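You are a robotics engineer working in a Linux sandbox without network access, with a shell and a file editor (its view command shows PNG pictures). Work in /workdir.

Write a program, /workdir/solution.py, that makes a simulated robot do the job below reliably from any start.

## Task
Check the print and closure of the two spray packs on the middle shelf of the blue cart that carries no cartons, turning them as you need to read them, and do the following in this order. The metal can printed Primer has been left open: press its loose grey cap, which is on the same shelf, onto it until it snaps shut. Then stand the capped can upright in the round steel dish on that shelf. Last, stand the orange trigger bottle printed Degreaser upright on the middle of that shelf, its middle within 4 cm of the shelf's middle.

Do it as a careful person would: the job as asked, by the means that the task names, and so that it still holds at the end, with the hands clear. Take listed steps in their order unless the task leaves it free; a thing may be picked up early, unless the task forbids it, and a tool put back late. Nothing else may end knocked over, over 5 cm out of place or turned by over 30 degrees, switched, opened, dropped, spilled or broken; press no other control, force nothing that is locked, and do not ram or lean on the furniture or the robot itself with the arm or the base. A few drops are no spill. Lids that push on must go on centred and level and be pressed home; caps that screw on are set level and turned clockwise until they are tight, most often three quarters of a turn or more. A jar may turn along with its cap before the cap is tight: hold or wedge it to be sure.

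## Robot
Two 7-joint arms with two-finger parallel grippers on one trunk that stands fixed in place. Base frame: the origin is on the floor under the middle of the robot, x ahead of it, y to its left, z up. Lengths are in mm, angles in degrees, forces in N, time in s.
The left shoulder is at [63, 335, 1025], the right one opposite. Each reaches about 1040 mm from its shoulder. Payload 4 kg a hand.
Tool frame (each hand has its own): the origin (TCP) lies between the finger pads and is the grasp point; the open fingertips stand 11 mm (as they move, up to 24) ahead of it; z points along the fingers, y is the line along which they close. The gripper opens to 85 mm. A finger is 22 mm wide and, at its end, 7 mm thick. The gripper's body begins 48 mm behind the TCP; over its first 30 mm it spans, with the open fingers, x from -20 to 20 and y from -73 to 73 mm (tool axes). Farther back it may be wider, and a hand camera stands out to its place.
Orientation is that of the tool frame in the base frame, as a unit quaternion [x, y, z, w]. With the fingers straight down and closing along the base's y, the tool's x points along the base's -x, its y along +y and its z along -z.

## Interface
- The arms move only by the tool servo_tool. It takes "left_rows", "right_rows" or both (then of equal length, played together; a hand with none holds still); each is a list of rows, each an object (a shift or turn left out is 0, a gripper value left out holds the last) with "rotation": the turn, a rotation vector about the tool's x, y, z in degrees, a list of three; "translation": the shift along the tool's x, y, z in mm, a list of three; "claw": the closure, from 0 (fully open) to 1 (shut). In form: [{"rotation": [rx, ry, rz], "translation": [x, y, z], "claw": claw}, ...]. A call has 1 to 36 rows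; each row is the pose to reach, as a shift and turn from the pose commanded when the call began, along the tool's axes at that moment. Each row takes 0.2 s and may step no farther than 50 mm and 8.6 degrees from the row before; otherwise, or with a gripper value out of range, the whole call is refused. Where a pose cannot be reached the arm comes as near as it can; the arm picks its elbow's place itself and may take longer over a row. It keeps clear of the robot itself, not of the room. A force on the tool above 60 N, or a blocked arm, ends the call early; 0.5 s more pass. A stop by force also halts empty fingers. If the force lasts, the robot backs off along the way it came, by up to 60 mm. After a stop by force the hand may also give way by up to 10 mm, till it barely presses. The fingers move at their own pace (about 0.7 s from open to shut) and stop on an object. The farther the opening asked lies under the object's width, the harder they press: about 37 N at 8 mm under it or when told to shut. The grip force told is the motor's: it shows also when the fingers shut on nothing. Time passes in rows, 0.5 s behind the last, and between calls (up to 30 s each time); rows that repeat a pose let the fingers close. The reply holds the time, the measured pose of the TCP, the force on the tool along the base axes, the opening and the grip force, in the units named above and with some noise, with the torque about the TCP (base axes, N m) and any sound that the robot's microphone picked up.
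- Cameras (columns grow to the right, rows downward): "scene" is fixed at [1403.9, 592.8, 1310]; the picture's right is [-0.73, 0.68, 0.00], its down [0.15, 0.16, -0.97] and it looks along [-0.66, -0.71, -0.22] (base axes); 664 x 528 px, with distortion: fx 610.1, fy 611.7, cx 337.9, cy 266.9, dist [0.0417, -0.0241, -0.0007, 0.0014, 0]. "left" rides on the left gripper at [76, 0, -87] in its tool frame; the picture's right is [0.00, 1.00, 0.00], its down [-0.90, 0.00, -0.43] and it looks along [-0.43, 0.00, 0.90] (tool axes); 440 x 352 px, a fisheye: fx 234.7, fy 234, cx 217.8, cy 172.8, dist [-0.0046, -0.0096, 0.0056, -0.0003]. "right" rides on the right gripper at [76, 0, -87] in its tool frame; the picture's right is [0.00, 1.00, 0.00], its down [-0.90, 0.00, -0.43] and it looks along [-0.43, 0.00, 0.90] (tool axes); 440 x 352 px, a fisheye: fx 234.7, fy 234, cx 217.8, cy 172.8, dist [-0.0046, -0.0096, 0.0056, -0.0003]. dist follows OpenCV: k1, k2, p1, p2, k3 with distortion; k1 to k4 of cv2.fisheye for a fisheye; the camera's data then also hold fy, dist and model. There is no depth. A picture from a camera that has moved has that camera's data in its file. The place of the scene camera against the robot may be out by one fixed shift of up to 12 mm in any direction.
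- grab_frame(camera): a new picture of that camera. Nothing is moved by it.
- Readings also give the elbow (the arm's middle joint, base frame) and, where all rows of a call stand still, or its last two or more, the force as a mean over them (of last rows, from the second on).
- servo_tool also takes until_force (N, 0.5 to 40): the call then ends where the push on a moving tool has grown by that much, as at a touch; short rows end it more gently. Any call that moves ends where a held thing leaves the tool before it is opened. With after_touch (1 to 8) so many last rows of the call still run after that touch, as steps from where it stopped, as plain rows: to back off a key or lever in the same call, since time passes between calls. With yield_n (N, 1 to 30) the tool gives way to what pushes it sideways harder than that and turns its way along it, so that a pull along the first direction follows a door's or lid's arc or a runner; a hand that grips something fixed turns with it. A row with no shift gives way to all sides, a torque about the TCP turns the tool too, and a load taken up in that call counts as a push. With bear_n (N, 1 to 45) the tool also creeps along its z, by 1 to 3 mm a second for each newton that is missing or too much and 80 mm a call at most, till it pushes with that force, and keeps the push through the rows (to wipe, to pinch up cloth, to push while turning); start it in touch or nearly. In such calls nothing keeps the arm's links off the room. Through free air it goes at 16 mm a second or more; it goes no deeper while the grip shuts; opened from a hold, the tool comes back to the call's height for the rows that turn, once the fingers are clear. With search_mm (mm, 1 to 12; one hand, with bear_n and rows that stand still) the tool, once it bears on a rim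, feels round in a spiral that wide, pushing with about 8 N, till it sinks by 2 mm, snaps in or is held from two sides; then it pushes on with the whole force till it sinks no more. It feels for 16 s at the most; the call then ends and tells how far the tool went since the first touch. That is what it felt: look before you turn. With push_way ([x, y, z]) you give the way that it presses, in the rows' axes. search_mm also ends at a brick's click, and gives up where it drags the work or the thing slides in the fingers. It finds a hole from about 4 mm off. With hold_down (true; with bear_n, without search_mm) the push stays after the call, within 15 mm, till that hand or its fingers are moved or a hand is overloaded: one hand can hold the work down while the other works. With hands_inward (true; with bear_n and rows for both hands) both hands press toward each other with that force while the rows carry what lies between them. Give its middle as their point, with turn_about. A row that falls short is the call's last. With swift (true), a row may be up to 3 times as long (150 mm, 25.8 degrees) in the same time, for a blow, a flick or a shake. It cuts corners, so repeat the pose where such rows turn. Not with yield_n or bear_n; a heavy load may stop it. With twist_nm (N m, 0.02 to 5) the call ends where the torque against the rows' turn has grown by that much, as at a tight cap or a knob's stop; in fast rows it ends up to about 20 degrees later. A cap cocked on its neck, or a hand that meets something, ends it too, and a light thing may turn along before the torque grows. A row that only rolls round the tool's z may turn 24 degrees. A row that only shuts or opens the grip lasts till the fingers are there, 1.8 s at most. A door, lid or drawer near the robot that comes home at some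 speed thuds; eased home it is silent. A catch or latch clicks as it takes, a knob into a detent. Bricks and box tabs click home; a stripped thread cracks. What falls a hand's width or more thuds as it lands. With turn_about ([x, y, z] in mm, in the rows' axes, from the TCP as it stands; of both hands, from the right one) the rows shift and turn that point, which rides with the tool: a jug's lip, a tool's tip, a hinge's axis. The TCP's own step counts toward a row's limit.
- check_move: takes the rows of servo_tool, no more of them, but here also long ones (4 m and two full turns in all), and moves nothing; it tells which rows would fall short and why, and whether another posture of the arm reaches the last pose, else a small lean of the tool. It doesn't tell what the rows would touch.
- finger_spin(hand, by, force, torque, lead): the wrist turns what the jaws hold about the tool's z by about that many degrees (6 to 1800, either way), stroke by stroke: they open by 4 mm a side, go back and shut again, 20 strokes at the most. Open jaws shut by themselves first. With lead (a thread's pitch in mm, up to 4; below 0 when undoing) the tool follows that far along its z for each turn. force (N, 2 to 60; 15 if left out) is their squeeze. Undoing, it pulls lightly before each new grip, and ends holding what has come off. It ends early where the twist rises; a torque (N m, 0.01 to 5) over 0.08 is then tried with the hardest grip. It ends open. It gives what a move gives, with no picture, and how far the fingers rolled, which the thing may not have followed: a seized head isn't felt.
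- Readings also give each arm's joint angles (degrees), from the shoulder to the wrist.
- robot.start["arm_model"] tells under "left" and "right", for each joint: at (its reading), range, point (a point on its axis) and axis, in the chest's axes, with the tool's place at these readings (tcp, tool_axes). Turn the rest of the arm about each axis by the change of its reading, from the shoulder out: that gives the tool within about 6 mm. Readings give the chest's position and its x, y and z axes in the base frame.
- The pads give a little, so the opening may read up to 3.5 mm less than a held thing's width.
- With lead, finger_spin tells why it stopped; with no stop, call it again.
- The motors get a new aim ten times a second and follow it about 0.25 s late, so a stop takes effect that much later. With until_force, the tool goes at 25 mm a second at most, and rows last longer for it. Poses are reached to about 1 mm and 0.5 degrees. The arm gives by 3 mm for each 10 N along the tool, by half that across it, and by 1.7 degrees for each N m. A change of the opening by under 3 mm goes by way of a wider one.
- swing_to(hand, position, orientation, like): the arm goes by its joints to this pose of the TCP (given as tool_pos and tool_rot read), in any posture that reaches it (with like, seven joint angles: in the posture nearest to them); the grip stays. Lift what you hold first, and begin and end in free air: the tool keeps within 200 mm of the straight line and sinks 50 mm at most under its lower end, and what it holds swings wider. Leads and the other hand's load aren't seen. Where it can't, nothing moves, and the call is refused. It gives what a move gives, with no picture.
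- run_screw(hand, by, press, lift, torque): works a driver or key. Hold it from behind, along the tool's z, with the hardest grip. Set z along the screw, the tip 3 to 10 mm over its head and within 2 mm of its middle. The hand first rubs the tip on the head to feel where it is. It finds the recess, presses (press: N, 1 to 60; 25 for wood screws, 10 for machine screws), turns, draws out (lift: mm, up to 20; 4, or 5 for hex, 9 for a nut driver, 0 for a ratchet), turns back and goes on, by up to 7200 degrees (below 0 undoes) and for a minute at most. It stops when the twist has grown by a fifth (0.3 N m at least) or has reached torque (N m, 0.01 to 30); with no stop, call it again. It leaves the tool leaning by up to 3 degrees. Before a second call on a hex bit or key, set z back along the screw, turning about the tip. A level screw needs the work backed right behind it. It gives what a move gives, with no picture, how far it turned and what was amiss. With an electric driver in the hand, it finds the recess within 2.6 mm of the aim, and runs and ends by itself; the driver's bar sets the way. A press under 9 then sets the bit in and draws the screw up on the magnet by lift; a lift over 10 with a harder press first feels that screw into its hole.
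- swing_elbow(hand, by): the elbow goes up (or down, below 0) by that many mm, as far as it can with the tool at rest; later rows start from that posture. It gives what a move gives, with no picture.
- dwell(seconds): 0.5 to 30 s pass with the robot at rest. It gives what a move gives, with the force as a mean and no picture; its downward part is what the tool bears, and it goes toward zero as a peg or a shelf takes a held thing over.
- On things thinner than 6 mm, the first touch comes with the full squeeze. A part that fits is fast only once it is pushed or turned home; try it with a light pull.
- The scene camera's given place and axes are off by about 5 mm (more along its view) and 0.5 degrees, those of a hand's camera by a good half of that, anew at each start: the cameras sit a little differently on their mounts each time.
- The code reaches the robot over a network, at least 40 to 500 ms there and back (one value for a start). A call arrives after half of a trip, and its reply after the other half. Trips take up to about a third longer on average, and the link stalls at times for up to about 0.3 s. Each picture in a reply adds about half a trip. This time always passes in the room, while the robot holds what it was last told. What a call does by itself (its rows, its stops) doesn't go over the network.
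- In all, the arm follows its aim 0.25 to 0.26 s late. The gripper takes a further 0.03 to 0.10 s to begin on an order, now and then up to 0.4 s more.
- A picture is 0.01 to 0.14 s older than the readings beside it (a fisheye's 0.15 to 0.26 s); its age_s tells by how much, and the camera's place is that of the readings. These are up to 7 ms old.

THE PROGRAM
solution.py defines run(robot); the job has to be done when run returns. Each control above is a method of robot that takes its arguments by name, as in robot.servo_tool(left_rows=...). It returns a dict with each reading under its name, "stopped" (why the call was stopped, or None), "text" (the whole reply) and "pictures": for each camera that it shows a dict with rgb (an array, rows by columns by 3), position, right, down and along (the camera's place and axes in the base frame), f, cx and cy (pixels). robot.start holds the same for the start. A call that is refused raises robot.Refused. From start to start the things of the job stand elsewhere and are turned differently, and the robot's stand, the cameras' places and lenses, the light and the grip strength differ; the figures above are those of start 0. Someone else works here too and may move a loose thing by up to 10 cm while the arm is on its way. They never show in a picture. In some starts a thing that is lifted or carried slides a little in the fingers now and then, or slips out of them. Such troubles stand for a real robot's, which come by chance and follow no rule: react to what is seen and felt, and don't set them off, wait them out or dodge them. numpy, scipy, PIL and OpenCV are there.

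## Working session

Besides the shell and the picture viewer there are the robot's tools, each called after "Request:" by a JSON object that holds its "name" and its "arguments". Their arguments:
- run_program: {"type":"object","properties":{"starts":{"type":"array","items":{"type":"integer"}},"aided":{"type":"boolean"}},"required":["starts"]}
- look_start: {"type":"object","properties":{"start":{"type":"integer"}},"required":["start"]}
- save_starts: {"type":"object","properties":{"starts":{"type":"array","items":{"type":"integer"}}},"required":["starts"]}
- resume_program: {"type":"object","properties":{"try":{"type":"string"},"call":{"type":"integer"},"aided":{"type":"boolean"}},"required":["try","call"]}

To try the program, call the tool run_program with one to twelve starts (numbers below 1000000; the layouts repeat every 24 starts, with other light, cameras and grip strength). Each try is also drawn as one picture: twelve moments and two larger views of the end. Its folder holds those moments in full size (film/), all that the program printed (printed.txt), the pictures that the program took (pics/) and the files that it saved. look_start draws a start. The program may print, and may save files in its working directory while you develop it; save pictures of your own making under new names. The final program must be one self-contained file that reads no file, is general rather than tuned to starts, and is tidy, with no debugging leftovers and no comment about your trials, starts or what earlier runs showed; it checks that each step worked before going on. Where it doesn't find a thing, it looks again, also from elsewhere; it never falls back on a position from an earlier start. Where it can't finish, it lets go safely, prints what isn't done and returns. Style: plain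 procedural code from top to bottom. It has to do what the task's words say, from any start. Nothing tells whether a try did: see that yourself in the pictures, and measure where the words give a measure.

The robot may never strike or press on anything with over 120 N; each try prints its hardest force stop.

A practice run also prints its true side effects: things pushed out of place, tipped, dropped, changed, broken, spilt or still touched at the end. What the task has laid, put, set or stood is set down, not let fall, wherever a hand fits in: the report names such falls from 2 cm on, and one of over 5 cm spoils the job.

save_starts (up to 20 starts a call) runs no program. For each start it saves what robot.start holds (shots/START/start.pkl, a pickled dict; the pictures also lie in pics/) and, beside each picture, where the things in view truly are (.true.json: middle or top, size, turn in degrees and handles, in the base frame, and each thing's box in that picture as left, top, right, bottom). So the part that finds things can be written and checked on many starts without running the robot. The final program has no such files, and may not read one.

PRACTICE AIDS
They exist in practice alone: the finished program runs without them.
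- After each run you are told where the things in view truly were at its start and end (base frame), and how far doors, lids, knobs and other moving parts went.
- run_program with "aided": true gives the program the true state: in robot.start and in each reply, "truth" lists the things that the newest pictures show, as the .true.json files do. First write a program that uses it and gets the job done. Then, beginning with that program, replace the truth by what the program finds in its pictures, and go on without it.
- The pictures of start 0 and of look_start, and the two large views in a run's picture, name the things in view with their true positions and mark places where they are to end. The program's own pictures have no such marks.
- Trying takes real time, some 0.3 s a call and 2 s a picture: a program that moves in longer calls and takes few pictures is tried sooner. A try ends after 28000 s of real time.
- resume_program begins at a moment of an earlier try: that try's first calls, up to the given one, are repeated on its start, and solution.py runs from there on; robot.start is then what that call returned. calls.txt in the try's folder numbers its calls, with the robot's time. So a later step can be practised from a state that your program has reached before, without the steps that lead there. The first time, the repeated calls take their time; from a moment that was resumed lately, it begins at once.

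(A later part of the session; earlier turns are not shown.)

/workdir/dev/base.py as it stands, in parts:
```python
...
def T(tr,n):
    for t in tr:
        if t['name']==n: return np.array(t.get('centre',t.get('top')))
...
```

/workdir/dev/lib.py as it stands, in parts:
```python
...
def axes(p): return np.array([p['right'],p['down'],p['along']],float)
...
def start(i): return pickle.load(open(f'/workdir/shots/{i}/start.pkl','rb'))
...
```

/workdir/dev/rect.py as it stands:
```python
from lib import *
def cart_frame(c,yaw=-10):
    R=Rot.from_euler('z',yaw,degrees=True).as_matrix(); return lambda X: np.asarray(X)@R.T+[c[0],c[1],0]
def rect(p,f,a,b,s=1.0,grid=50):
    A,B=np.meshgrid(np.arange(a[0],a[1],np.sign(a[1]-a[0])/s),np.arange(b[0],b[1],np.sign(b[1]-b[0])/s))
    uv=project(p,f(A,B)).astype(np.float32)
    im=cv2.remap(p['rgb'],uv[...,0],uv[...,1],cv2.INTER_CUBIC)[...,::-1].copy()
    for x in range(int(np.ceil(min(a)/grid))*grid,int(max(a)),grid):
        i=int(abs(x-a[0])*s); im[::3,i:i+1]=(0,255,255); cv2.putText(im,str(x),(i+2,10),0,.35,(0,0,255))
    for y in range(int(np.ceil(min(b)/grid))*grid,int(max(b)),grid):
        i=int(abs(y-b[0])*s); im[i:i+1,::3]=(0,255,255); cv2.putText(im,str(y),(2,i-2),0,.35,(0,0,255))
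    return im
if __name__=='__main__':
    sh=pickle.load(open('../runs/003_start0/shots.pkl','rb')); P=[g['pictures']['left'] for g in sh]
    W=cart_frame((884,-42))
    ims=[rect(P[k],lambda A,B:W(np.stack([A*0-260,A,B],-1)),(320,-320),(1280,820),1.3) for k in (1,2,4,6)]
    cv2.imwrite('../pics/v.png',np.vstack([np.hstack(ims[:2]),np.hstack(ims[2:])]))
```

View /workdir/pics/v.png

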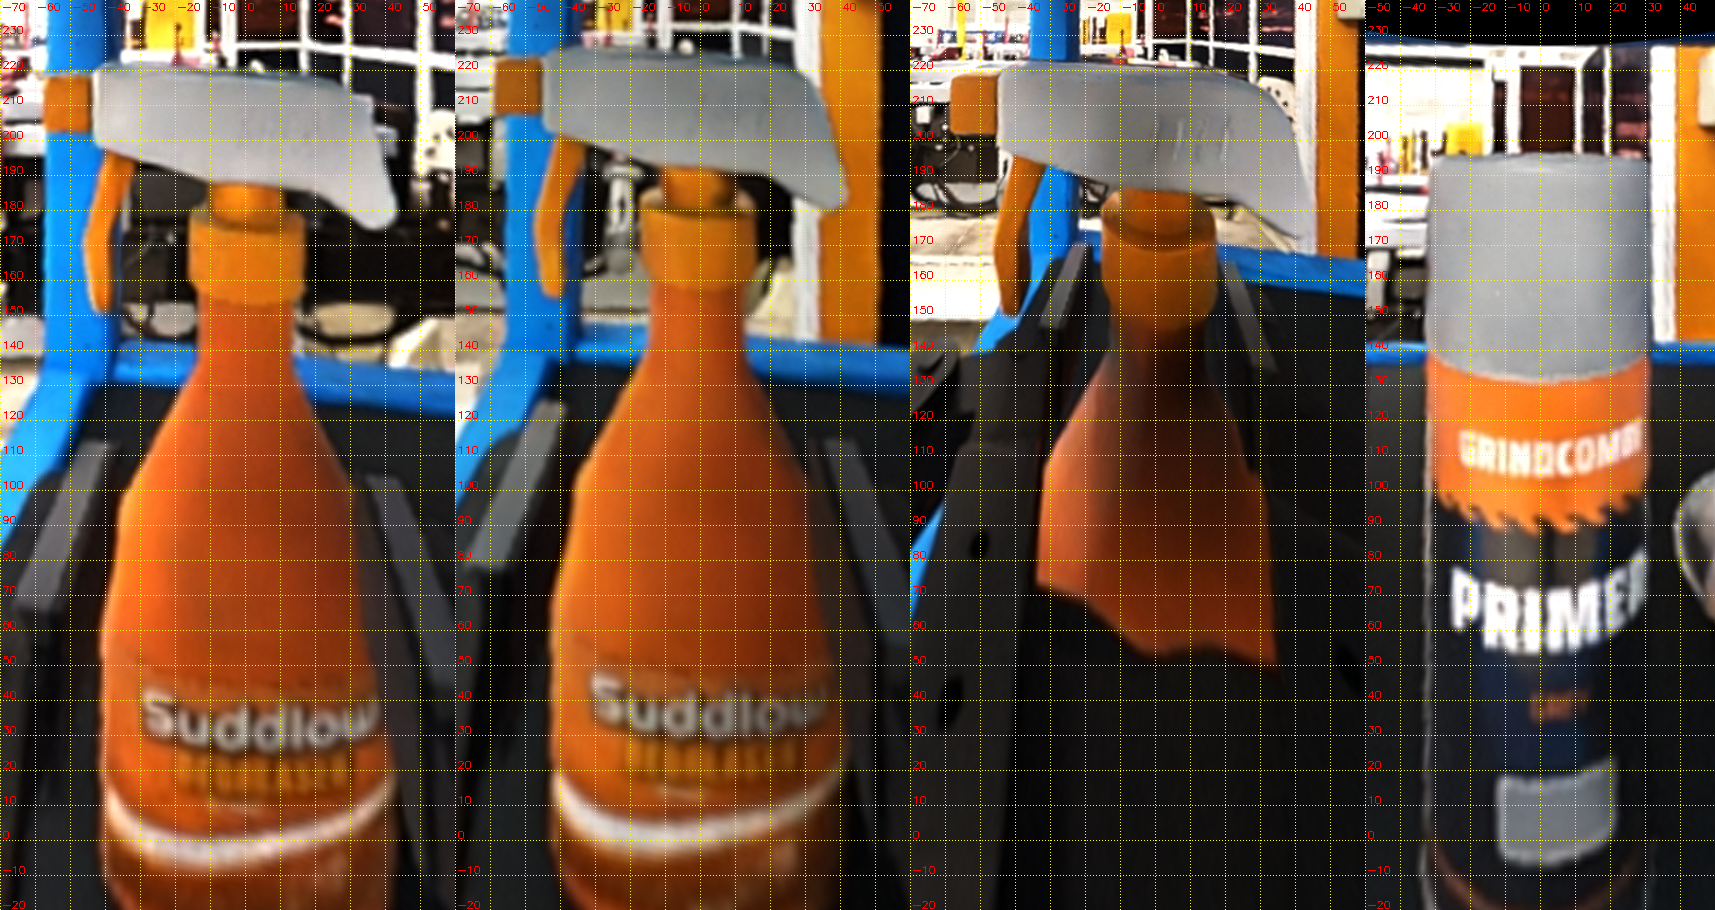

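```bash
cd /workdir/dev; cat > v3.py <<'E'
from rect import *
def toolplane(r,h,x):
    p=np.array(r[h+'_tool_pos']); R=Rot.from_quat(r[h+'_tool_rot']).as_matrix()
    return lambda A,B: p+np.stack([A*0+x,A,B],-1)@R.T
ims=[]
for i in (0,1,2):
    s=start(i); ims.append(rect(s['pictures']['left'],toolplane(s,'left',11),(-90,90),(30,-70),3.2,10))
sh=pickle.load(open('../runs/010_start7/shots.pkl','rb'))
for k in (0,1,11,6,17,18):
    g=sh[k]; h=list(g['pictures'])[0]; print(k,g.get(h+'_opening')); ims.append(rect(g['pictures'][h],toolplane(g,h,11),(-90,90),(30,-70),3.2,10))
ims=[(255*(i/255.)**.6).astype(np.uint8) for i in ims]
cv2.imwrite('../pics/v.png',np.vstack([np.hstack(ims[i:i+3]) for i in (0,3,6)]))
E
python3 v3.py
```

```text
0 NoneTraceback (most recent call last):
  File "/workdir/dev/v3.py", line 10, in <module>
    g=sh[k]; h=list(g['pictures'])[0]; print(k,g.get(h+'_opening')); ims.append(rect(g['pictures'][h],toolplane(g,h,11),(-90,90),(30,-70),3.2,10))
                                                                                                      ~~~~~~~~~^^^^^^^^
  File "/workdir/dev/v3.py", line 3, in toolplane
    p=np.array(r[h+'_tool_pos']); R=Rot.from_quat(r[h+'_tool_rot']).as_matrix()
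               ~^^^^^^^^^^^^^^^
KeyError: 'left_tool_pos'
```

View /workdir/pics/v.png

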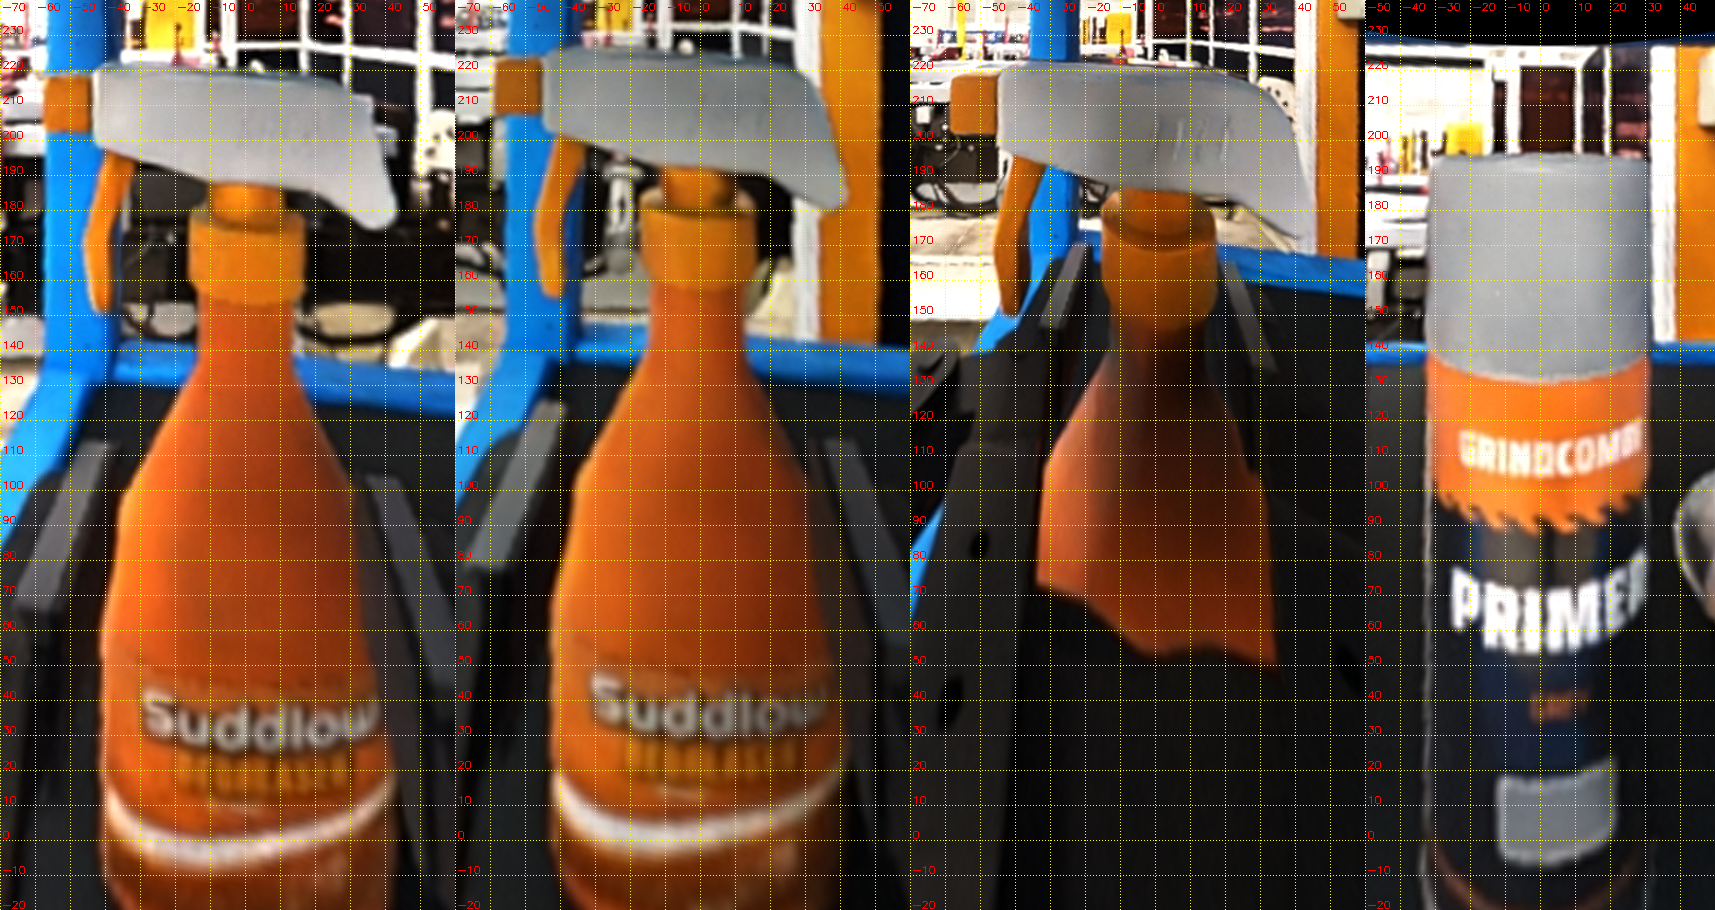

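```bash
cd /workdir/dev; cat > v3.py <<'E'
from rect import *
sh=pickle.load(open('../runs/010_start7/shots.pkl','rb')); print({k:(v if k not in('pictures','truth','text') else '') for k,v in sh[0].items()}, sh[0]['text'][:600])
for i in range(0,24,2):
    s=start(i)
    for h in ('left','right'):
        p=s['pictures'][h]; P=np.array(s[h+'_tool_pos']); R=Rot.from_quat(s[h+'_tool_rot']).as_matrix()
        print(i,h,(R.T@(p['position']-P)).round(1),(R.T@p['along']).round(3),p['f'],p['cx'],p['cy'],p['rgb'].shape, P, end=' | ')
    print()
E
python3 v3.py
```

```text
{'stopped': None, 'text': '', 'taken': '', 'truth': '', 'pictures': ''} taken
0 left [ 77.1  -0.6 -86.4] [-0.431 -0.     0.902] 234.7 217.8 172.8 (352, 440, 3) [ 353.3  129.2 1193.2] | 0 right [ 76.6   0.1 -86.8] [-0.431 -0.001  0.902] 234.7 217.8 172.8 (352, 440, 3) [ 347.4 -144.4 1192.9] | 
2 left [ 75.6   0.4 -86. ] [-0.429  0.     0.903] 234.7 217.8 172.8 (352, 440, 3) [ 360.6  107.2 1193.2] | 2 right [ 76.4  -0.3 -86.7] [-0.43   0.     0.903] 234.7 217.8 172.8 (352, 440, 3) [ 344.4 -151.3 1192.8] | 
4 left [ 77.4   0.1 -86.4] [-0.429 -0.001  0.904] 234.7 217.8 172.8 (352, 440, 3) [ 362.   102.8 1193. ] | 4 right [ 76.4  -0.1 -86.6] [-0.429 -0.001  0.904] 234.7 217.8 172.8 (352, 440, 3) [ 294.2 -234.5 1261.8] | 
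6 left [ 75.3  -0.3 -86.1] [-0.43   0.     0.903] 234.7 217.8 172.8 (352, 440, 3) [ 388.3  246.9 1193.3] | 6 right [ 76.5   0.  -86.4] [-0.43   0.001  0.903] 234.7 217.8 172.8 (352, 440, 3) [ 359.8 -109.8 1193.1] | 
8 left [ 76.4  -0.8 -86. ] [-0.429 -0.001  0.903] 234.7 217.8 172.8 (352, 440, 3) [ 359.3  111.7 1193. ] | 8 right [ 76.4  -0.1 -86.6] [-0.429 -0.001  0.903] 234.7 217.8 172.8 (352, 440, 3) [ 337.9 -165.2 1192.9] | 
10 left [ 75.6  -0.7 -86.5] [-0.431  0.     0.902] 234.7 217.8 172.8 (352, 440, 3) [ 360.9  105.7 1192.9] | 10 right [ 76.7  -0.4 -86.6] [-0.431 -0.     0.902] 234.7 217.8 172.8 (352, 440, 3) [ 327.  -186.1 1193. ] | 
12 left [ 76.6   0.9 -86.3] [-0.431  0.     0.902] 234.7 217.8 172.8 (352, 440, 3) [ 363.9   95.6 1222.8] | 12 right [ 75.9   0.  -86.8] [-0.43   0.001  0.903] 234.7 217.8 172.8 (352, 440, 3) [ 377.9 -262.6 1193.1] | 
14 left [ 75.8   0.8 -86.1] [-0.43  -0.002  0.902] 234.7 217.8 172.8 (352, 440, 3) [ 352.4  131.9 1193.1] | 14 right [ 76.2  -0.3 -86.7] [-0.43  -0.001  0.903] 234.7 217.8 172.8 (352, 440, 3) [ 333.3 -174.5 1192.9] | 
16 left [ 74.5   1.  -83.3] [-0.43  -0.001  0.903] 234.7 217.8 172.8 (352, 440, 3) [ 344.6  151.2 1193. ] | 16 right [ 76.1  -0.1 -86.7] [-0.43  -0.001  0.903] 234.7 217.8 172.8 (352, 440, 3) [ 342.4 -156.1 1192.9] | 
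18 left [ 75.4  -0.7 -86.3] [-0.43  -0.002  0.903] 234.7 217.8 172.8 (352, 440, 3) [ 331.7  177.5 1193.2] | 18 right [ 76.5  -0.  -86.8] [-0.431 -0.003  0.902] 234.7 217.8 172.8 (352, 440, 3) [ 366.6  -83.6 1192.6] | 
20 left [ 75.4   0.9 -86.2] [-0.429 -0.001  0.903] 234.7 217.8 172.8 (352, 440, 3) [ 337.4  166.1 1192.9] | 20 right [ 76.1  -0.2 -86.4] [-0.429 -0.     0.903] 234.7 217.8 172.8 (352, 440, 3) [ 343.4 -153.4 1193. ] | 
22 left [ 75.5  -0.4 -86.3] [-0.43  -0.     0.902] 234.7 217.8 172.8 (352, 440, 3) [ 346.8  145.5 1193.2] | 22 right [ 76.3  -0.4 -86.5] [-0.431 -0.     0.903] 234.7 217.8 172.8 (352, 440, 3) [ 340.1 -160.4 1193. ] | 
```

```bash
cd /workdir/dev; cat >> lib.py <<'E'
MOUNT=np.array([[0,1,0],[-.9028,0,-.43],[-.43,0,.9028]])
def tool_of(p):
    R=axes(p).T@MOUNT; return p['position']-R@[76.3,0,-86.6],R
E
cat > v3.py <<'E'
from rect import *
def toolplane(pic,x):
    p,R=tool_of(pic)
    return lambda A,B: p+np.stack([A*0+x,A,B],-1)@R.T
ims=[]
for i in (0,1,2):
    s=start(i); ims.append(rect(s['pictures']['left'],toolplane(s['pictures']['left'],11),(-90,90),(30,-70),3.2,10))
sh=pickle.load(open('../runs/010_start7/shots.pkl','rb'))
for k in (0,1,11,6,17,18):
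    g=sh[k]; h=list(g['pictures'])[0]; ims.append(rect(g['pictures'][h],toolplane(g['pictures'][h],11),(-90,90),(30,-70),3.2,10))
ims=[(255*(i/255.)**.6).astype(np.uint8) for i in ims]
cv2.imwrite('../pics/v.png',np.vstack([np.hstack(ims[i:i+3]) for i in (0,3,6)]))
E
python3 v3.py
```

```text
(no output)
```

View /workdir/pics/v.png

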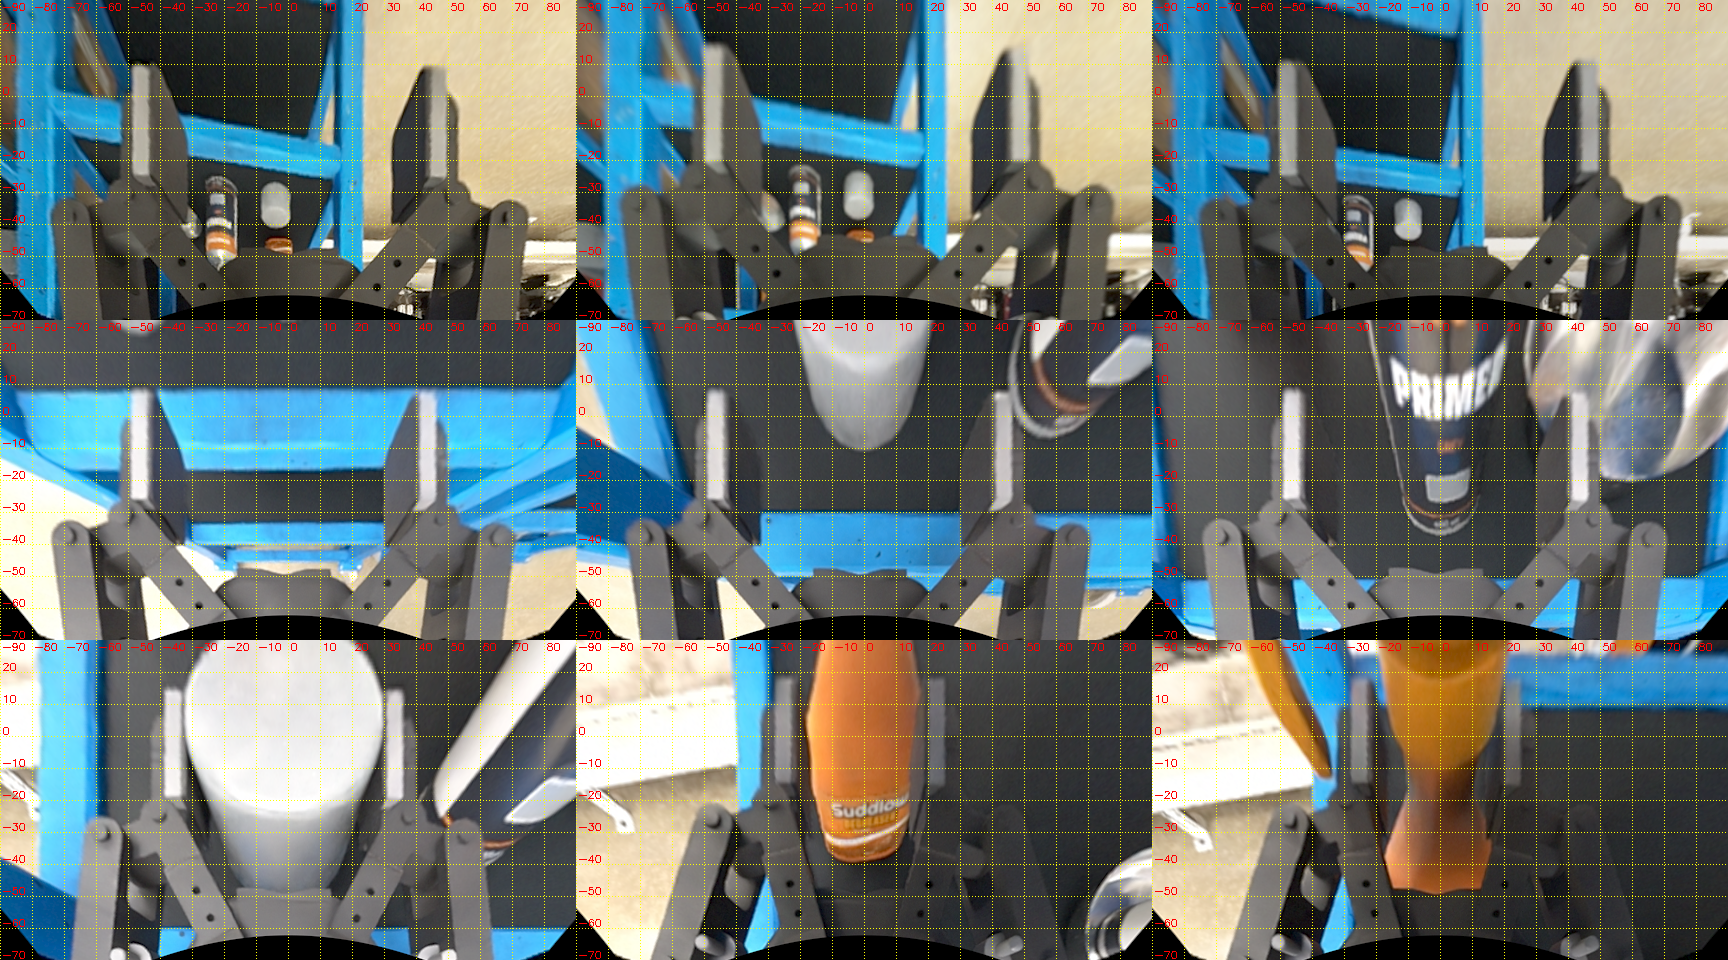

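```bash
cd /workdir/dev
cat > p1_head.py <<'E'
"""Cap the primer can, stand it in the steel dish and centre the degreaser bottle on the shelf.

Lengths are in mm and angles in degrees. A place is (x, y, z, yaw) of a thing's foot, in the base
frame. The cart's own frame has its origin under the shelf's middle and x pointing into the cart.
"""
import itertools

import cv2
import numpy as np
from scipy.spatial.transform import Rotation

SHELF_Z = 885.0
DISH_FLOOR = 14.0
CAP_SEAT = 147.0
ANY, GREY, ORANGE, BLUE = range(4)

E
cat > p2_see.py <<'E'
# ---------------------------------------------------------------- pictures

def turn_z(yaw):
    """Rotation matrices about the vertical."""
    angle = np.radians(yaw)
    cos, sin, zero = np.cos(angle), np.sin(angle), np.zeros_like(angle)
    return np.stack([cos, -sin, zero, sin, cos, zero, zero, zero, zero + 1], -1).reshape(np.shape(yaw) + (3, 3))


def grid(*ranges):
    return np.array(list(itertools.product(*ranges)), float)


def placed(points, places):
    """Points of a thing in the base frame, for one place or for many."""
    return points @ turn_z(-places[..., 3]) + places[..., None, :3]


def make_view(picture, shift=0.0):
    image = cv2.GaussianBlur(picture["rgb"].astype(np.float32), (0, 0), 0.7)
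    free = np.zeros(image.shape[:2], np.float32)
    free[3:-3, 3:-3] = 1
    axes = np.array([picture["right"], picture["down"], picture["along"]], float)
    return dict(picture, image=image, free=free, axes=axes, eye=np.array(picture["position"]) + shift)


def project(view, points):
    local = (points - view["eye"]) @ view["axes"].T
    across = np.hypot(local[..., 0], local[..., 1]) + 1e-9
    angle = np.arctan2(across, local[..., 2])
    k = view["dist"]
    if view["model"] == "fisheye":
        radius = np.minimum(angle, 1.5)
        radius = radius * np.polyval([k[3], k[2], k[1], k[0], 1], radius ** 2)
    else:
        radius = np.tan(np.minimum(angle, 0.85))
        radius = radius * np.polyval([k[4], k[1], k[0], 1], radius ** 2)
    return local[..., :2] * (radius / across)[..., None] * [view["f"], view["fy"]] + [view["cx"], view["cy"]]


def sample(image, pixels):
    return cv2.remap(image, pixels.astype(np.float32), None, cv2.INTER_LINEAR)


def ramp(value, low, high):
    return np.clip((value - low) / (high - low), 0, 1)


def tones(colour):
    """How much each colour counts as ANY, GREY, ORANGE and BLUE."""
    red, green, blue = np.moveaxis(colour, -1, 0)
    light = colour.max(-1)
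    grey = ramp((light - colour.min(-1)) / (light + 15), 0.45, 0.3) * ramp(light, 30, 70)
    orange = ramp((red - blue) / (red + 20), 0.3, 0.55) * ramp((red - green) / (red + 20), 0.1, 0.22)
    return np.ones_like(grey), grey, orange, ramp((blue - red) / (blue + 20), 0.25, 0.45)


def edge_match(view, ends, tone, reach):
    """How clearly the picture shows edges (places x edges x 2 ends x 3) that have the tone on their right."""
    pixels = project(view, ends)
    middle, along = pixels.mean(2), pixels[:, :, 1] - pixels[:, :, 0]
    width = 1.0 + reach * view["f"] / np.linalg.norm(ends[:, :, 0] - view["eye"], axis=-1)
    along *= (width / (np.linalg.norm(along, axis=-1) + 1e-9))[..., None]
    inward = along[..., ::-1] * [-1, 1]
    inner = sample(view["image"], middle + inward)
    across = np.linalg.norm(inner - sample(view["image"], middle - inward), axis=-1)
    lengthwise = np.linalg.norm(inner - sample(view["image"], middle + inward + 2 * along), axis=-1)
    match = np.choose(tone, tones(inner)) * across / (across + lengthwise + 25)
    seen = sample(view["free"], middle)
    return (match * seen).sum(1) / (0.75 * seen.sum(1) + 0.25 * len(tone))


def refine(match, guess, scales, steps):
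    """Climb match(candidates, step) on ever finer grids; a scale of 0 holds that coordinate."""
    offsets = grid(*[np.arange(-2, 3) * scale if scale else [0] for scale in scales])
    offsets = offsets[np.argsort(np.abs(offsets).sum(1))]
    for step in steps:
        for _ in range(3):
            scores = match(guess + offsets * step, step)
            guess = guess + offsets[scores.argmax()] * step
            if scores.argmax() == 0:
                break
    return guess, scores.max()


# ---------------------------------------------------------------- outlines of the things

def edges(tone, corners, count):
    """Cut a clockwise line through the corners into edges; a row is (end, end, tone)."""
    corners = np.array(corners, float)
    length = np.r_[0, np.cumsum(np.linalg.norm(np.diff(corners, axis=0), axis=1))]
    cuts = np.linspace(0, length[-1], count + 1)
    points = np.stack([np.interp(cuts, length, column) for column in corners.T], 1)
    return [(a, b, tone) for a, b in zip(points[:-1], points[1:])]


def sides(tone, rings, count):
    """Both flanks of a stack of rings, each (offset, height, half length, half width)."""
    return (edges(tone, [ring + (-90,) for ring in rings], count)
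            + edges(tone, [ring + (90,) for ring in rings[::-1]], count))


def arc(tone, ring, start, end, count):
    """Part of a ring: 0 faces the camera, -90 is its left flank and -180 its far side."""
    return edges(tone, [ring + (start,), ring + (end,)], count)


def outline(*parts):
    rows = sum(parts, [])
    return np.array([row[:2] for row in rows]), np.array([row[2] for row in rows])


def disc(height, radius):
    return 0, height, radius, radius


def cap_edges(foot):
    return (sides(GREY, [disc(foot + 2, 32.6), disc(foot + 47, 32.4)], 10)
            + arc(GREY, disc(foot + 50, 31.4), -90, -270, 24))


CAN_BODY = (sides(ANY, [disc(5, 32.3), disc(145, 32.3)], 20) + arc(ANY, disc(1, 32.3), 70, -70, 10)
            + arc(ORANGE, disc(CAP_SEAT, 32.3), -70, 70, 24))
OUTLINES = {
    "cap": outline(cap_edges(0), arc(GREY, disc(0, 32.6), 80, -80, 16)),
    "open can": outline(CAN_BODY, sides(GREY, [disc(150, 30), disc(163, 17)], 5),
                        sides(GREY, [disc(168, 7), disc(177, 7)], 3), arc(GREY, disc(178, 7), -120, -240, 3)),
    "capped can": outline(CAN_BODY, cap_edges(CAP_SEAT)),
    "dish": outline(arc(GREY, disc(42, 74), 180, -180, 64)),
    "bottle": outline(
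        sides(ORANGE, [(0, 6, 41, 26), (0, 62, 41, 26), (0, 100, 34, 23), disc(138, 13.5), disc(160, 13.5)], 26),
        arc(ORANGE, (0, 1, 39, 24), 70, -70, 10),
        sides(ORANGE, [disc(164, 16.3), disc(184, 16.3)], 4), arc(ORANGE, disc(162, 16.3), 60, -60, 5),
        sides(ORANGE, [(42, 157, 2.5, 4), (43, 173, 3.5, 4), (38, 197, 4, 4)], 7),
        arc(ORANGE, (51, 220, 7, 7), -120, -240, 3), arc(ORANGE, (51, 204, 7, 7), 60, -60, 3),
        arc(GREY, (12, 224, 34, 10), -120, -240, 6)),
}


def outline_match(view, name, places, reach):
    """How well the thing's outline fits the picture at each of the places."""
    ends, tone = OUTLINES[name]
    offset, height, length, width, around = np.moveaxis(ends, -1, 0)
    eye = ((view["eye"] - places[:, None, :3]) @ turn_z(places[:, 3]))[:, None]
    around = np.radians(around)
    around = np.where((eye[..., 2] < height) & (np.cos(around) < 0), np.pi - around, around)
    distance = np.hypot(eye[..., 0] - offset, eye[..., 1])
    normal = (np.arctan2(eye[..., 1], eye[..., 0] - offset) + around
              - np.arcsin(np.minimum(width / distance, 1)) * np.sin(around))
    cos, sin = length * np.cos(normal), width * np.sin(normal)
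    size = np.hypot(cos, sin)
    points = np.stack([offset + length * cos / size, width * sin / size, height + 0 * size], -1)
    points = placed(points.reshape(len(places), -1, 3), places)
    return edge_match(view, points.reshape(len(places), -1, 2, 3), tone, reach)


def fit_thing(view, name, guess, held=False, steps=(5, 2.5, 1.2, 0.6, 0.3)):
    """The place near the guess where the thing's outline fits best, and how well."""
    scales = (1, 1, 1 if held else 0, 3 if name == "bottle" else 0)
    return refine(lambda places, step: outline_match(view, name, places, step), guess, scales, steps)


PAD_EDGES = outline(*[edges(GREY, [(11, y, -25), (11, y, 11), (11, y + 5, 11), (11, y + 5, -25), (11, y, -25)], 40)
                      for y in (-47.5, 42.5)])


def camera_shift(view, position, axes):
    """How far the hand camera sits from its stated place (tool axes), told by the open fingers' pads."""
    ends, tone = PAD_EDGES

    def match(shifts, step):
        return edge_match(view, (ends - shifts[:, None, None]) @ axes.T + position, tone, step)

    guesses = grid(*[np.arange(-8, 9, 1.0)] * 3)
    return refine(match, guesses[match(guesses, 0.8).argmax()], (1, 1, 1), (0.5, 0.25))

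E
cat > t1.py <<'E'
exec(open('p1_head.py').read()+open('p2_see.py').read())
import lib,pickle,glob,time
np.set_printoptions(suppress=True,linewidth=200,precision=1)
E=[]
for i in range(24):
    s=lib.start(i); out=[]
    for h in ('left','right'):
        p=s['pictures'][h]; e,q=camera_shift(make_view(p),*lib.tool_of(p)); E.append(e); out+=[e,round(q,2)]
    try:
        sh=pickle.load(open(f'../runs/010_start{i}/shots.pkl','rb'))
        for k in (0,1,16):
            h=list(sh[k]['pictures'])[0]; p=sh[k]['pictures'][h]; e,q=camera_shift(make_view(p),*lib.tool_of(p)); out+=[h[0],e,round(q,2)]
    except FileNotFoundError: pass
    print(i,*out)
print(np.mean(E,0),np.std(E,0))
E
time python3 t1.py
```

```text
0 [-2.  -0.5  3.5] 0.71 [-1.8 -3.   5. ] 0.69
1 [-4.  -0.5  0. ] 0.72 [-5.5  1.   8. ] 0.69
2 [-2.8  0.5  2.2] 0.69 [-1.2 -0.2  9.8] 0.66 l [-2.8  0.5  2.5] 0.74 l [-2.5  0.2  2.2] 0.74 l [-2.5  0.5  3.5] 0.73
3 [-6.   0.5  4.5] 0.71 [-3.2  2.5  3.8] 0.71 r [-3.2  2.2  4. ] 0.75 r [-3.2  2.2  4.2] 0.72 r [-3.2  2.2  4. ] 0.75
4 [-3.5  0.5  4.2] 0.69 [-4.2 -0.8  3. ] 0.68 r [-4.2 -0.8  3.5] 0.76 r [-4.  -0.8  3.5] 0.77 r [-4.2 -0.8  4. ] 0.77
5 [-4.8 -1.   6.5] 0.7 [-1.5 -0.2  2.5] 0.67 l [-4.8 -0.8  6.8] 0.74 l [-4.8 -1.   6.5] 0.74 l [-4.8 -1.   6.5] 0.76
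6 [-4.2 -0.8  2.5] 0.7 [-5.5  0.5  8. ] 0.68
7 [0.2 1.5 1.5] 0.74 [-4.8  3.   2.5] 0.68 l [0.5 1.5 2.2] 0.77 l [0.2 1.5 2.2] 0.75 l [0.2 1.5 1.8] 0.77
8 [-1.5  2.   4.2] 0.72 [-3.  -0.2  2.5] 0.69 l [-1.2  2.   5. ] 0.78 l [-1.2  2.   4.8] 0.75 l [-1.2  2.   5. ] 0.79
9 [-6.  -0.2  4.8] 0.67 [-3.  -0.8  4.5] 0.65 l [-5.8 -0.5  5.2] 0.72 l [-6.  -0.5  5.5] 0.75 l [-5.8 -0.2  5.8] 0.75
10 [-4.8 -1.5  8. ] 0.73 [-3.2  0.2  8.2] 0.7 r [-3.   0.2  8.2] 0.76 r [-3.  0.  8.] 0.74 r [-3.   0.2  8.2] 0.78
11 [-3.   2.8  5.5] 0.71 [0.  2.5 3.5] 0.69
12 [-5.8  1.   6.2] 0.69 [-4.2  1.   2. ] 0.72
13 [-4.5  1.8  0.5] 0.7 [-2.2 -1.5  2.5] 0.72 r [-2.2 -1.8  2.2] 0.74 r [-2.5 -1.5  2.5] 0.75 r [-2.5 -1.8  2.8] 0.76
14 [-3.5 -1.8  3.8] 0.7 [-2.2 -0.5  6.5] 0.66
15 [-2.2 -0.8  1.8] 0.69 [-4.2 -0.2  8.5] 0.7 l [-1.8 -0.8  1.5] 0.76 l [-2.  -0.5  2.2] 0.74 l [-2.  -0.8  1. ] 0.78
16 [-2.2  3.  -3.8] 0.71 [-1.2 -1.2  7. ] 0.71
17 [-4.5 -0.2  2.8] 0.68 [-3.5 -2.2  5. ] 0.72 l [-4.5 -0.2  3.8] 0.76 l [-4.8 -0.2  3.8] 0.73 l [-4.5 -0.2  3.8] 0.77
18 [-1.8 -1.5  6.5] 0.68 [-1.5  0.5  8. ] 0.75 l [-1.8 -1.8  6.5] 0.72 l [-1.8 -1.8  5.2] 0.68 l [-1.8 -1.8  6.2] 0.73
19 [-2.5  3.   3.8] 0.7 [-1.5  1.8  2.2] 0.69
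20 [0.5 1.2 0.2] 0.68 [-1.8  1.8  2.8] 0.71
21 [-3.8 -0.8  7. ] 0.71 [-1.2  0.8  2.8] 0.73
22 [-1.2 -1.8  3.5] 0.71 [-1.   0.5  4. ] 0.65
23 [-0.8  0.2  4.2] 0.68 [-4.  -0.8  1.5] 0.7
[-2.9  0.2  4.1] [1.7 1.4 2.6]
real	0m35.927s
user	0m34.104s
sys	0m2.202s
```

```bash
cd /workdir/dev; python3 - <<'E'
s=open('p2_see.py').read()
s=s.replace('''PAD_EDGES = outline(*[edges(GREY, [(11, y, -25), (11, y, 11), (11, y + 5, 11), (11, y + 5, -25), (11, y, -25)], 40)
                      for y in (-47.5, 42.5)])''','''PAD_EDGES = outline(*[edges(GREY, [(11, a, -26), (11, a, 11.5), (11, b, 11.5), (11, b, -26), (11, a, -26)], 40)
                      for a, b in ((-49.8, -44.5), (44.5, 49.8))])''')
s+='''
def hand_boxes(opening):
    """The hand in tool axes, as (low corner, high corner); the first five are in its camera's view."""
    half, ahead = opening / 2, 13 * (1 - (opening / 85) ** 2)
    jaw = np.array([[(-11, half, ahead - 26), (11, half + 9, ahead + 11)],
                    [(-18, half - 6, -50), (18, half + 31, ahead - 28)]])
    span = 56 + opening / 5
    rest = np.array([[(-20, -span, -80), (20, span, -48)], [(-54, -42, -118), (42, 42, -80)],
                     [(42, -22, -112), (97, 22, -84)], [(0, -46, -160), (68, 46, -136)],
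                     [(-40, -40, -330), (40, 40, -118)]])
    return np.concatenate([jaw, np.sort(jaw * [1, -1, 1], 1), rest])


def box_points(box, spacing):
    """Points along the edges of a box."""
    points = grid(*[np.linspace(low, high, int((high - low) / spacing) + 2) for low, high in box.T])
    return points[((points == box[0]) | (points == box[1])).sum(1) >= 2]


def cover(view, points):
    """Leave out of the view what lies behind a convex body."""
    cv2.fillConvexPoly(view["free"], cv2.convexHull(project(view, points).round().astype(np.int32)), 0)

'''
open('p2_see.py','w').write(s)
E
cat > data.py <<'E'
import lib,pickle,glob,time,sys,os
np.set_printoptions(suppress=True,linewidth=220,precision=1)
OPEN={3:65,6:65,7:65,8:65,9:65,13:64,14:64,17:41,18:28,19:28,20:28,21:42}
def handview(p,e,o):
    P,R=lib.tool_of(p); v=make_view(p,R@e); v['tool']=(P,R)
    for b in hand_boxes(o)[:5]: cover(v,box_points(b,20)@R.T+P)
    return v
def truths(g):
    T={t['name']:t for t in g['truth']}; out={}
    f=lambda t:np.array([*t['centre'][:2],t['foot_top_z'][0],0.])
    if 'lid' in T and T['lid']['tilt']<3: out['cap']=f(T['lid'])
    if 'spray can' in T and T['spray can']['tilt']<3: out['can']=f(T['spray can'])
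    if 'dish' in T: out['dish']=np.array([*T['dish']['top'][:2],885,0.])
    if 'degreaser bottle' in T and T['degreaser bottle']['tilt']<3:
        b=f(T['degreaser bottle']); b[3]=T['degreaser bottle']['yaw']+180; b[:2]-=8.3*np.array([np.cos(np.radians(b[3])),np.sin(np.radians(b[3]))]); out['bottle']=b
    return out
def runs():
    for i in (2,3,4,5,7,8,9,10,13,15,17,18):
        sh=pickle.load(open(f'../runs/010_start{i}/shots.pkl','rb')); h=list(sh[0]['pictures'])[0]; p=sh[0]['pictures'][h]
        f=f'/tmp/shift{i}.npy'
        if not os.path.exists(f): np.save(f,camera_shift(make_view(p),*lib.tool_of(p))[0])
        e=np.load(f); K={}; V=[]
        for k,g in enumerate(sh[:23]):
            K=dict(K); K.update(truths(g)); V.append((handview(g['pictures'][h],e,OPEN.get(k,85)),K))
        yield i,V
def draw(im,view,name,place,col=(0,255,0),S=1):
    global edge_match
    keep=edge_match
    def spy(view,ends,tone,reach):
        for a,b in project(view,ends)[0]: cv2.line(im,tuple(((a+.5)*S*8-4).astype(int)),tuple(((b+.5)*S*8-4).astype(int)),col,1,cv2.LINE_AA,3)
    edge_match=spy; outline_match(view,name,place[None],0); edge_match=keep
def sheet(ims,cols,out='/workdir/pics/v.png'):
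    ims=ims+[np.zeros_like(ims[0])]*(-len(ims)%cols)
    cv2.imwrite(out,np.vstack([np.hstack(ims[i:i+cols]) for i in range(0,len(ims),cols)]))
E
cat > t2.py <<'E'
exec(open('p1_head.py').read()+open('p2_see.py').read()+open('data.py').read())
rng=np.random.default_rng(0)
CASES=[('cap',k,False) for k in (0,1,2,4,5)]+[('cap',k,True) for k in (3,6,7,8,9)]+[('open can',k,False) for k in (0,1,5,6)]+[('capped can',k,False) for k in (10,11,12,15,16)]+[('capped can',k,True) for k in (12,13,14)]+[('dish',k,False) for k in (0,10,11,15,16)]+[('bottle',k,False) for k in (0,1,16,17,18,21,22)]+[('bottle',k,True) for k in (18,19,20)]
if len(sys.argv)>1: CASES=[c for c in CASES if sys.argv[1] in c[0]]
out={c:[] for c in CASES}
for i,V in runs():
    for c in CASES:
        n,k,held=c
        if i==5 and k>13: continue
        v,K=V[k]; t=K[n.split()[-1]]; g=t+rng.uniform(-1,1,4)*[6,6,6*held,15*(n=='bottle')]
        f,s=fit_thing(v,n,g,held); d=f-t; d[:3]=turn_z(10)@d[:3]; out[c].append([*d,s*100])
for c,a in out.items():
    a=np.array(a); print(c,'mean',a.mean(0),'sd',a.std(0),'max',np.abs(a[:,:4]).max(0),'min score %.0f'%a[:,4].min())
E
time python3 t2.py
```

```text
('cap', 0, False) mean [ 2.3  2.2  0.   0.  67.7] sd [1.4 1.2 0.  0.  5.4] max [5.4 4.  0.  0. ] min score 56
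('cap', 1, False) mean [ 2.3  0.4  0.   0.  70.3] sd [0.6 0.9 0.  0.  8.2] max [3.5 2.6 0.  0. ] min score 49
('cap', 2, False) mean [ 1.7 -0.   0.   0.  59.7] sd [0.7 0.6 0.  0.  6.3] max [2.8 1.  0.  0. ] min score 42
('cap', 4, False) mean [ 1.6  0.1  0.   0.  62.7] sd [0.6 0.8 0.  0.  2.3] max [2.8 1.5 0.  0. ] min score 58
('cap', 5, False) mean [ 2.8  0.   0.   0.  65.6] sd [1.  0.8 0.  0.  2.8] max [4.2 1.6 0.  0. ] min score 60
('cap', 3, True) mean [ 5.7  0.  -4.5  0.  57. ] sd [1.3 0.7 1.3 0.  1.7] max [8.4 1.3 6.6 0. ] min score 54
('cap', 6, True) mean [ 9.9 -0.1 -3.1  0.  56.3] sd [0.8 0.8 0.5 0.  1.8] max [11.3  1.3  4.   0. ] min score 53
('cap', 7, True) mean [ 1.8  0.6 -0.9  0.   0. ] sd [2.6 3.8 3.4 0.  0. ] max [5.9 6.1 5.2 0. ] min score 0
('cap', 8, True) mean [-0.9  0.4  0.8  0.   0. ] sd [3.7 3.  3.8 0.  0. ] max [6.1 6.  5.9 0. ] min score 0
('cap', 9, True) mean [12.   0.  -3.8  0.  37.7] sd [2.3 0.8 1.1 0.  2.7] max [16.4  1.5  5.7  0. ] min score 33
('open can', 0, False) mean [ 0.1  0.9  0.   0.  60.8] sd [1.2 0.9 0.  0.  2.3] max [2.5 2.5 0.  0. ] min score 56
('open can', 1, False) mean [-1.6  2.9  0.   0.  55.3] sd [1. 1. 0. 0. 3.] max [3.8 4.4 0.  0. ] min score 50
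('open can', 5, False) mean [ 8.6 -6.1  0.   0.  48. ] sd [1.7 1.3 0.  0.  2.2] max [12.4  7.9  0.   0. ] min score 43
('open can', 6, False) mean [10.4 -6.7  0.   0.  43.5] sd [5.6 4.2 0.  0.  3.2] max [22.3 14.9  0.   0. ] min score 40
('capped can', 10, False) mean [ 1.3  0.5  0.   0.  63.1] sd [1.1 0.6 0.  0.  1.6] max [3.7 1.7 0.  0. ] min score 59
('capped can', 11, False) mean [-0.9  0.4  0.   0.  55.1] sd [1.4 0.7 0.  0.  3.2] max [3.8 1.5 0.  0. ] min score 49
('capped can', 12, False) mean [ 0.9  0.4  0.   0.  55.8] sd [1.1 0.9 0.  0.  3.2] max [2.5 1.8 0.  0. ] min score 47
('capped can', 15, False) mean [-1.3  0.5  0.   0.  53.4] sd [1.3 0.8 0.  0.  2.4] max [3.3 1.7 0.  0. ] min score 48
('capped can', 16, False) mean [-0.3  1.2  0.   0.  59.6] sd [2.2 1.1 0.  0.  3. ] max [5.6 2.7 0.  0. ] min score 54
('capped can', 12, True) mean [ 1.2  0.3 -0.1  0.  58.6] sd [0.9 0.8 0.7 0.  1.1] max [2.7 1.3 1.5 0. ] min score 57
('capped can', 13, True) mean [ 1.2  0.1  0.2  0.  54.8] sd [1.  0.7 0.4 0.  1.9] max [2.6 1.1 0.9 0. ] min score 51
('capped can', 14, True) mean [ 1.1 -0.3  0.   0.  56.3] sd [1.1 1.1 0.5 0.  1.5] max [2.9 2.6 0.8 0. ] min score 53
('dish', 0, False) mean [ 1.1  1.8  0.   0.  62.8] sd [1.7 1.  0.  0.  9.5] max [3.8 3.3 0.  0. ] min score 47
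('dish', 10, False) mean [ 4.3  1.4  0.   0.  50.3] sd [2.4 0.9 0.  0.  3.9] max [8.2 3.3 0.  0. ] min score 44
('dish', 11, False) mean [ 0.2  1.1  0.   0.  59. ] sd [0.9 0.7 0.  0.  5.8] max [1.6 2.6 0.  0. ] min score 49
('dish', 15, False) mean [ 1.   0.8  0.   0.  50.7] sd [1.3 0.8 0.  0.  2.1] max [3.9 2.1 0.  0. ] min score 46
('dish', 16, False) mean [ 2.8 -0.4  0.   0.  52.2] sd [5.  3.9 0.  0.  9.3] max [15.7 11.3  0.   0. ] min score 31
('bottle', 0, False) mean [-0.1 -0.6  0.   4.7 51.9] sd [2.8 2.2 0.  6.1 3. ] max [ 5.   4.   0.  16.9] min score 47
('bottle', 1, False) mean [ 2.1  0.7  0.   2.3 55.1] sd [1.7 1.6 0.  2.2 2.3] max [4.7 4.2 0.  5.6] min score 49
('bottle', 16, False) mean [ 2.   3.2  0.  -2.5 54.5] sd [3.6 2.3 0.  4.9 2.5] max [ 8.3  6.4  0.  12.1] min score 50
('bottle', 17, False) mean [ 1.5  0.5  0.  -8.1 52.2] sd [2.  0.6 0.  5.1 3.1] max [ 5.7  1.4  0.  16.3] min score 47
('bottle', 18, False) mean [ 2.1  0.7  0.   2.8 34.7] sd [1.3 1.4 0.  4.9 2.7] max [3.6 3.5 0.  9.8] min score 29
('bottle', 21, False) mean [ 3.5  2.3  0.  -2.1 33.3] sd [ 3.3  6.2  0.  25.8  8.8] max [12.8 21.8  0.  83.6] min score 8
('bottle', 22, False) mean [ 0.7  3.4  0.  -5.7 48.5] sd [ 3.5  9.4  0.  10.8 12.9] max [ 9.7 33.   0.  31.4] min score 10
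('bottle', 18, True) mean [ 1.8  0.3  1.   4.4 36.1] sd [1.1 1.  0.8 2.9 2.1] max [3.2 1.8 2.1 7.4] min score 33
('bottle', 19, True) mean [ 2.3  0.5  0.8  4.5 36.3] sd [0.9 0.9 1.2 2.  2.7] max [3.5 1.8 2.9 7.7] min score 33
('bottle', 20, True) mean [ 3.4  1.3  0.5  3.7 34.3] sd [5.2 2.1 2.5 2.2 3. ] max [19.7  7.3  6.2  8.1] min score 27
real	0m48.566s
user	0m47.482s
sys	0m1.139s
```

```bash
cd /workdir/dev; cat > t3.py <<'E'
exec(open('p1_head.py').read()+open('p2_see.py').read()+open('data.py').read())
run=int(sys.argv[1]); ks=eval(sys.argv[2]); ims=[]
for i,V in runs():
    if i!=run: continue
    for k in ks:
        v,K=V[k]; im=cv2.resize(v['rgb'][...,::-1],None,fx=2,fy=2,interpolation=cv2.INTER_CUBIC).copy()
        m=cv2.resize(v['free'],None,fx=2,fy=2)<.5; im[m]=im[m]*.7+[40,0,40]
        for n in K: draw(im,v,n if n!='can' else ('open can' if k<9 else 'capped can'),K[n],S=2)
        ims.append(im)
    break
sheet(ims,2)
E
python3 t3.py 7 "(1,2,6,11)"
```

```text
(no output)
```

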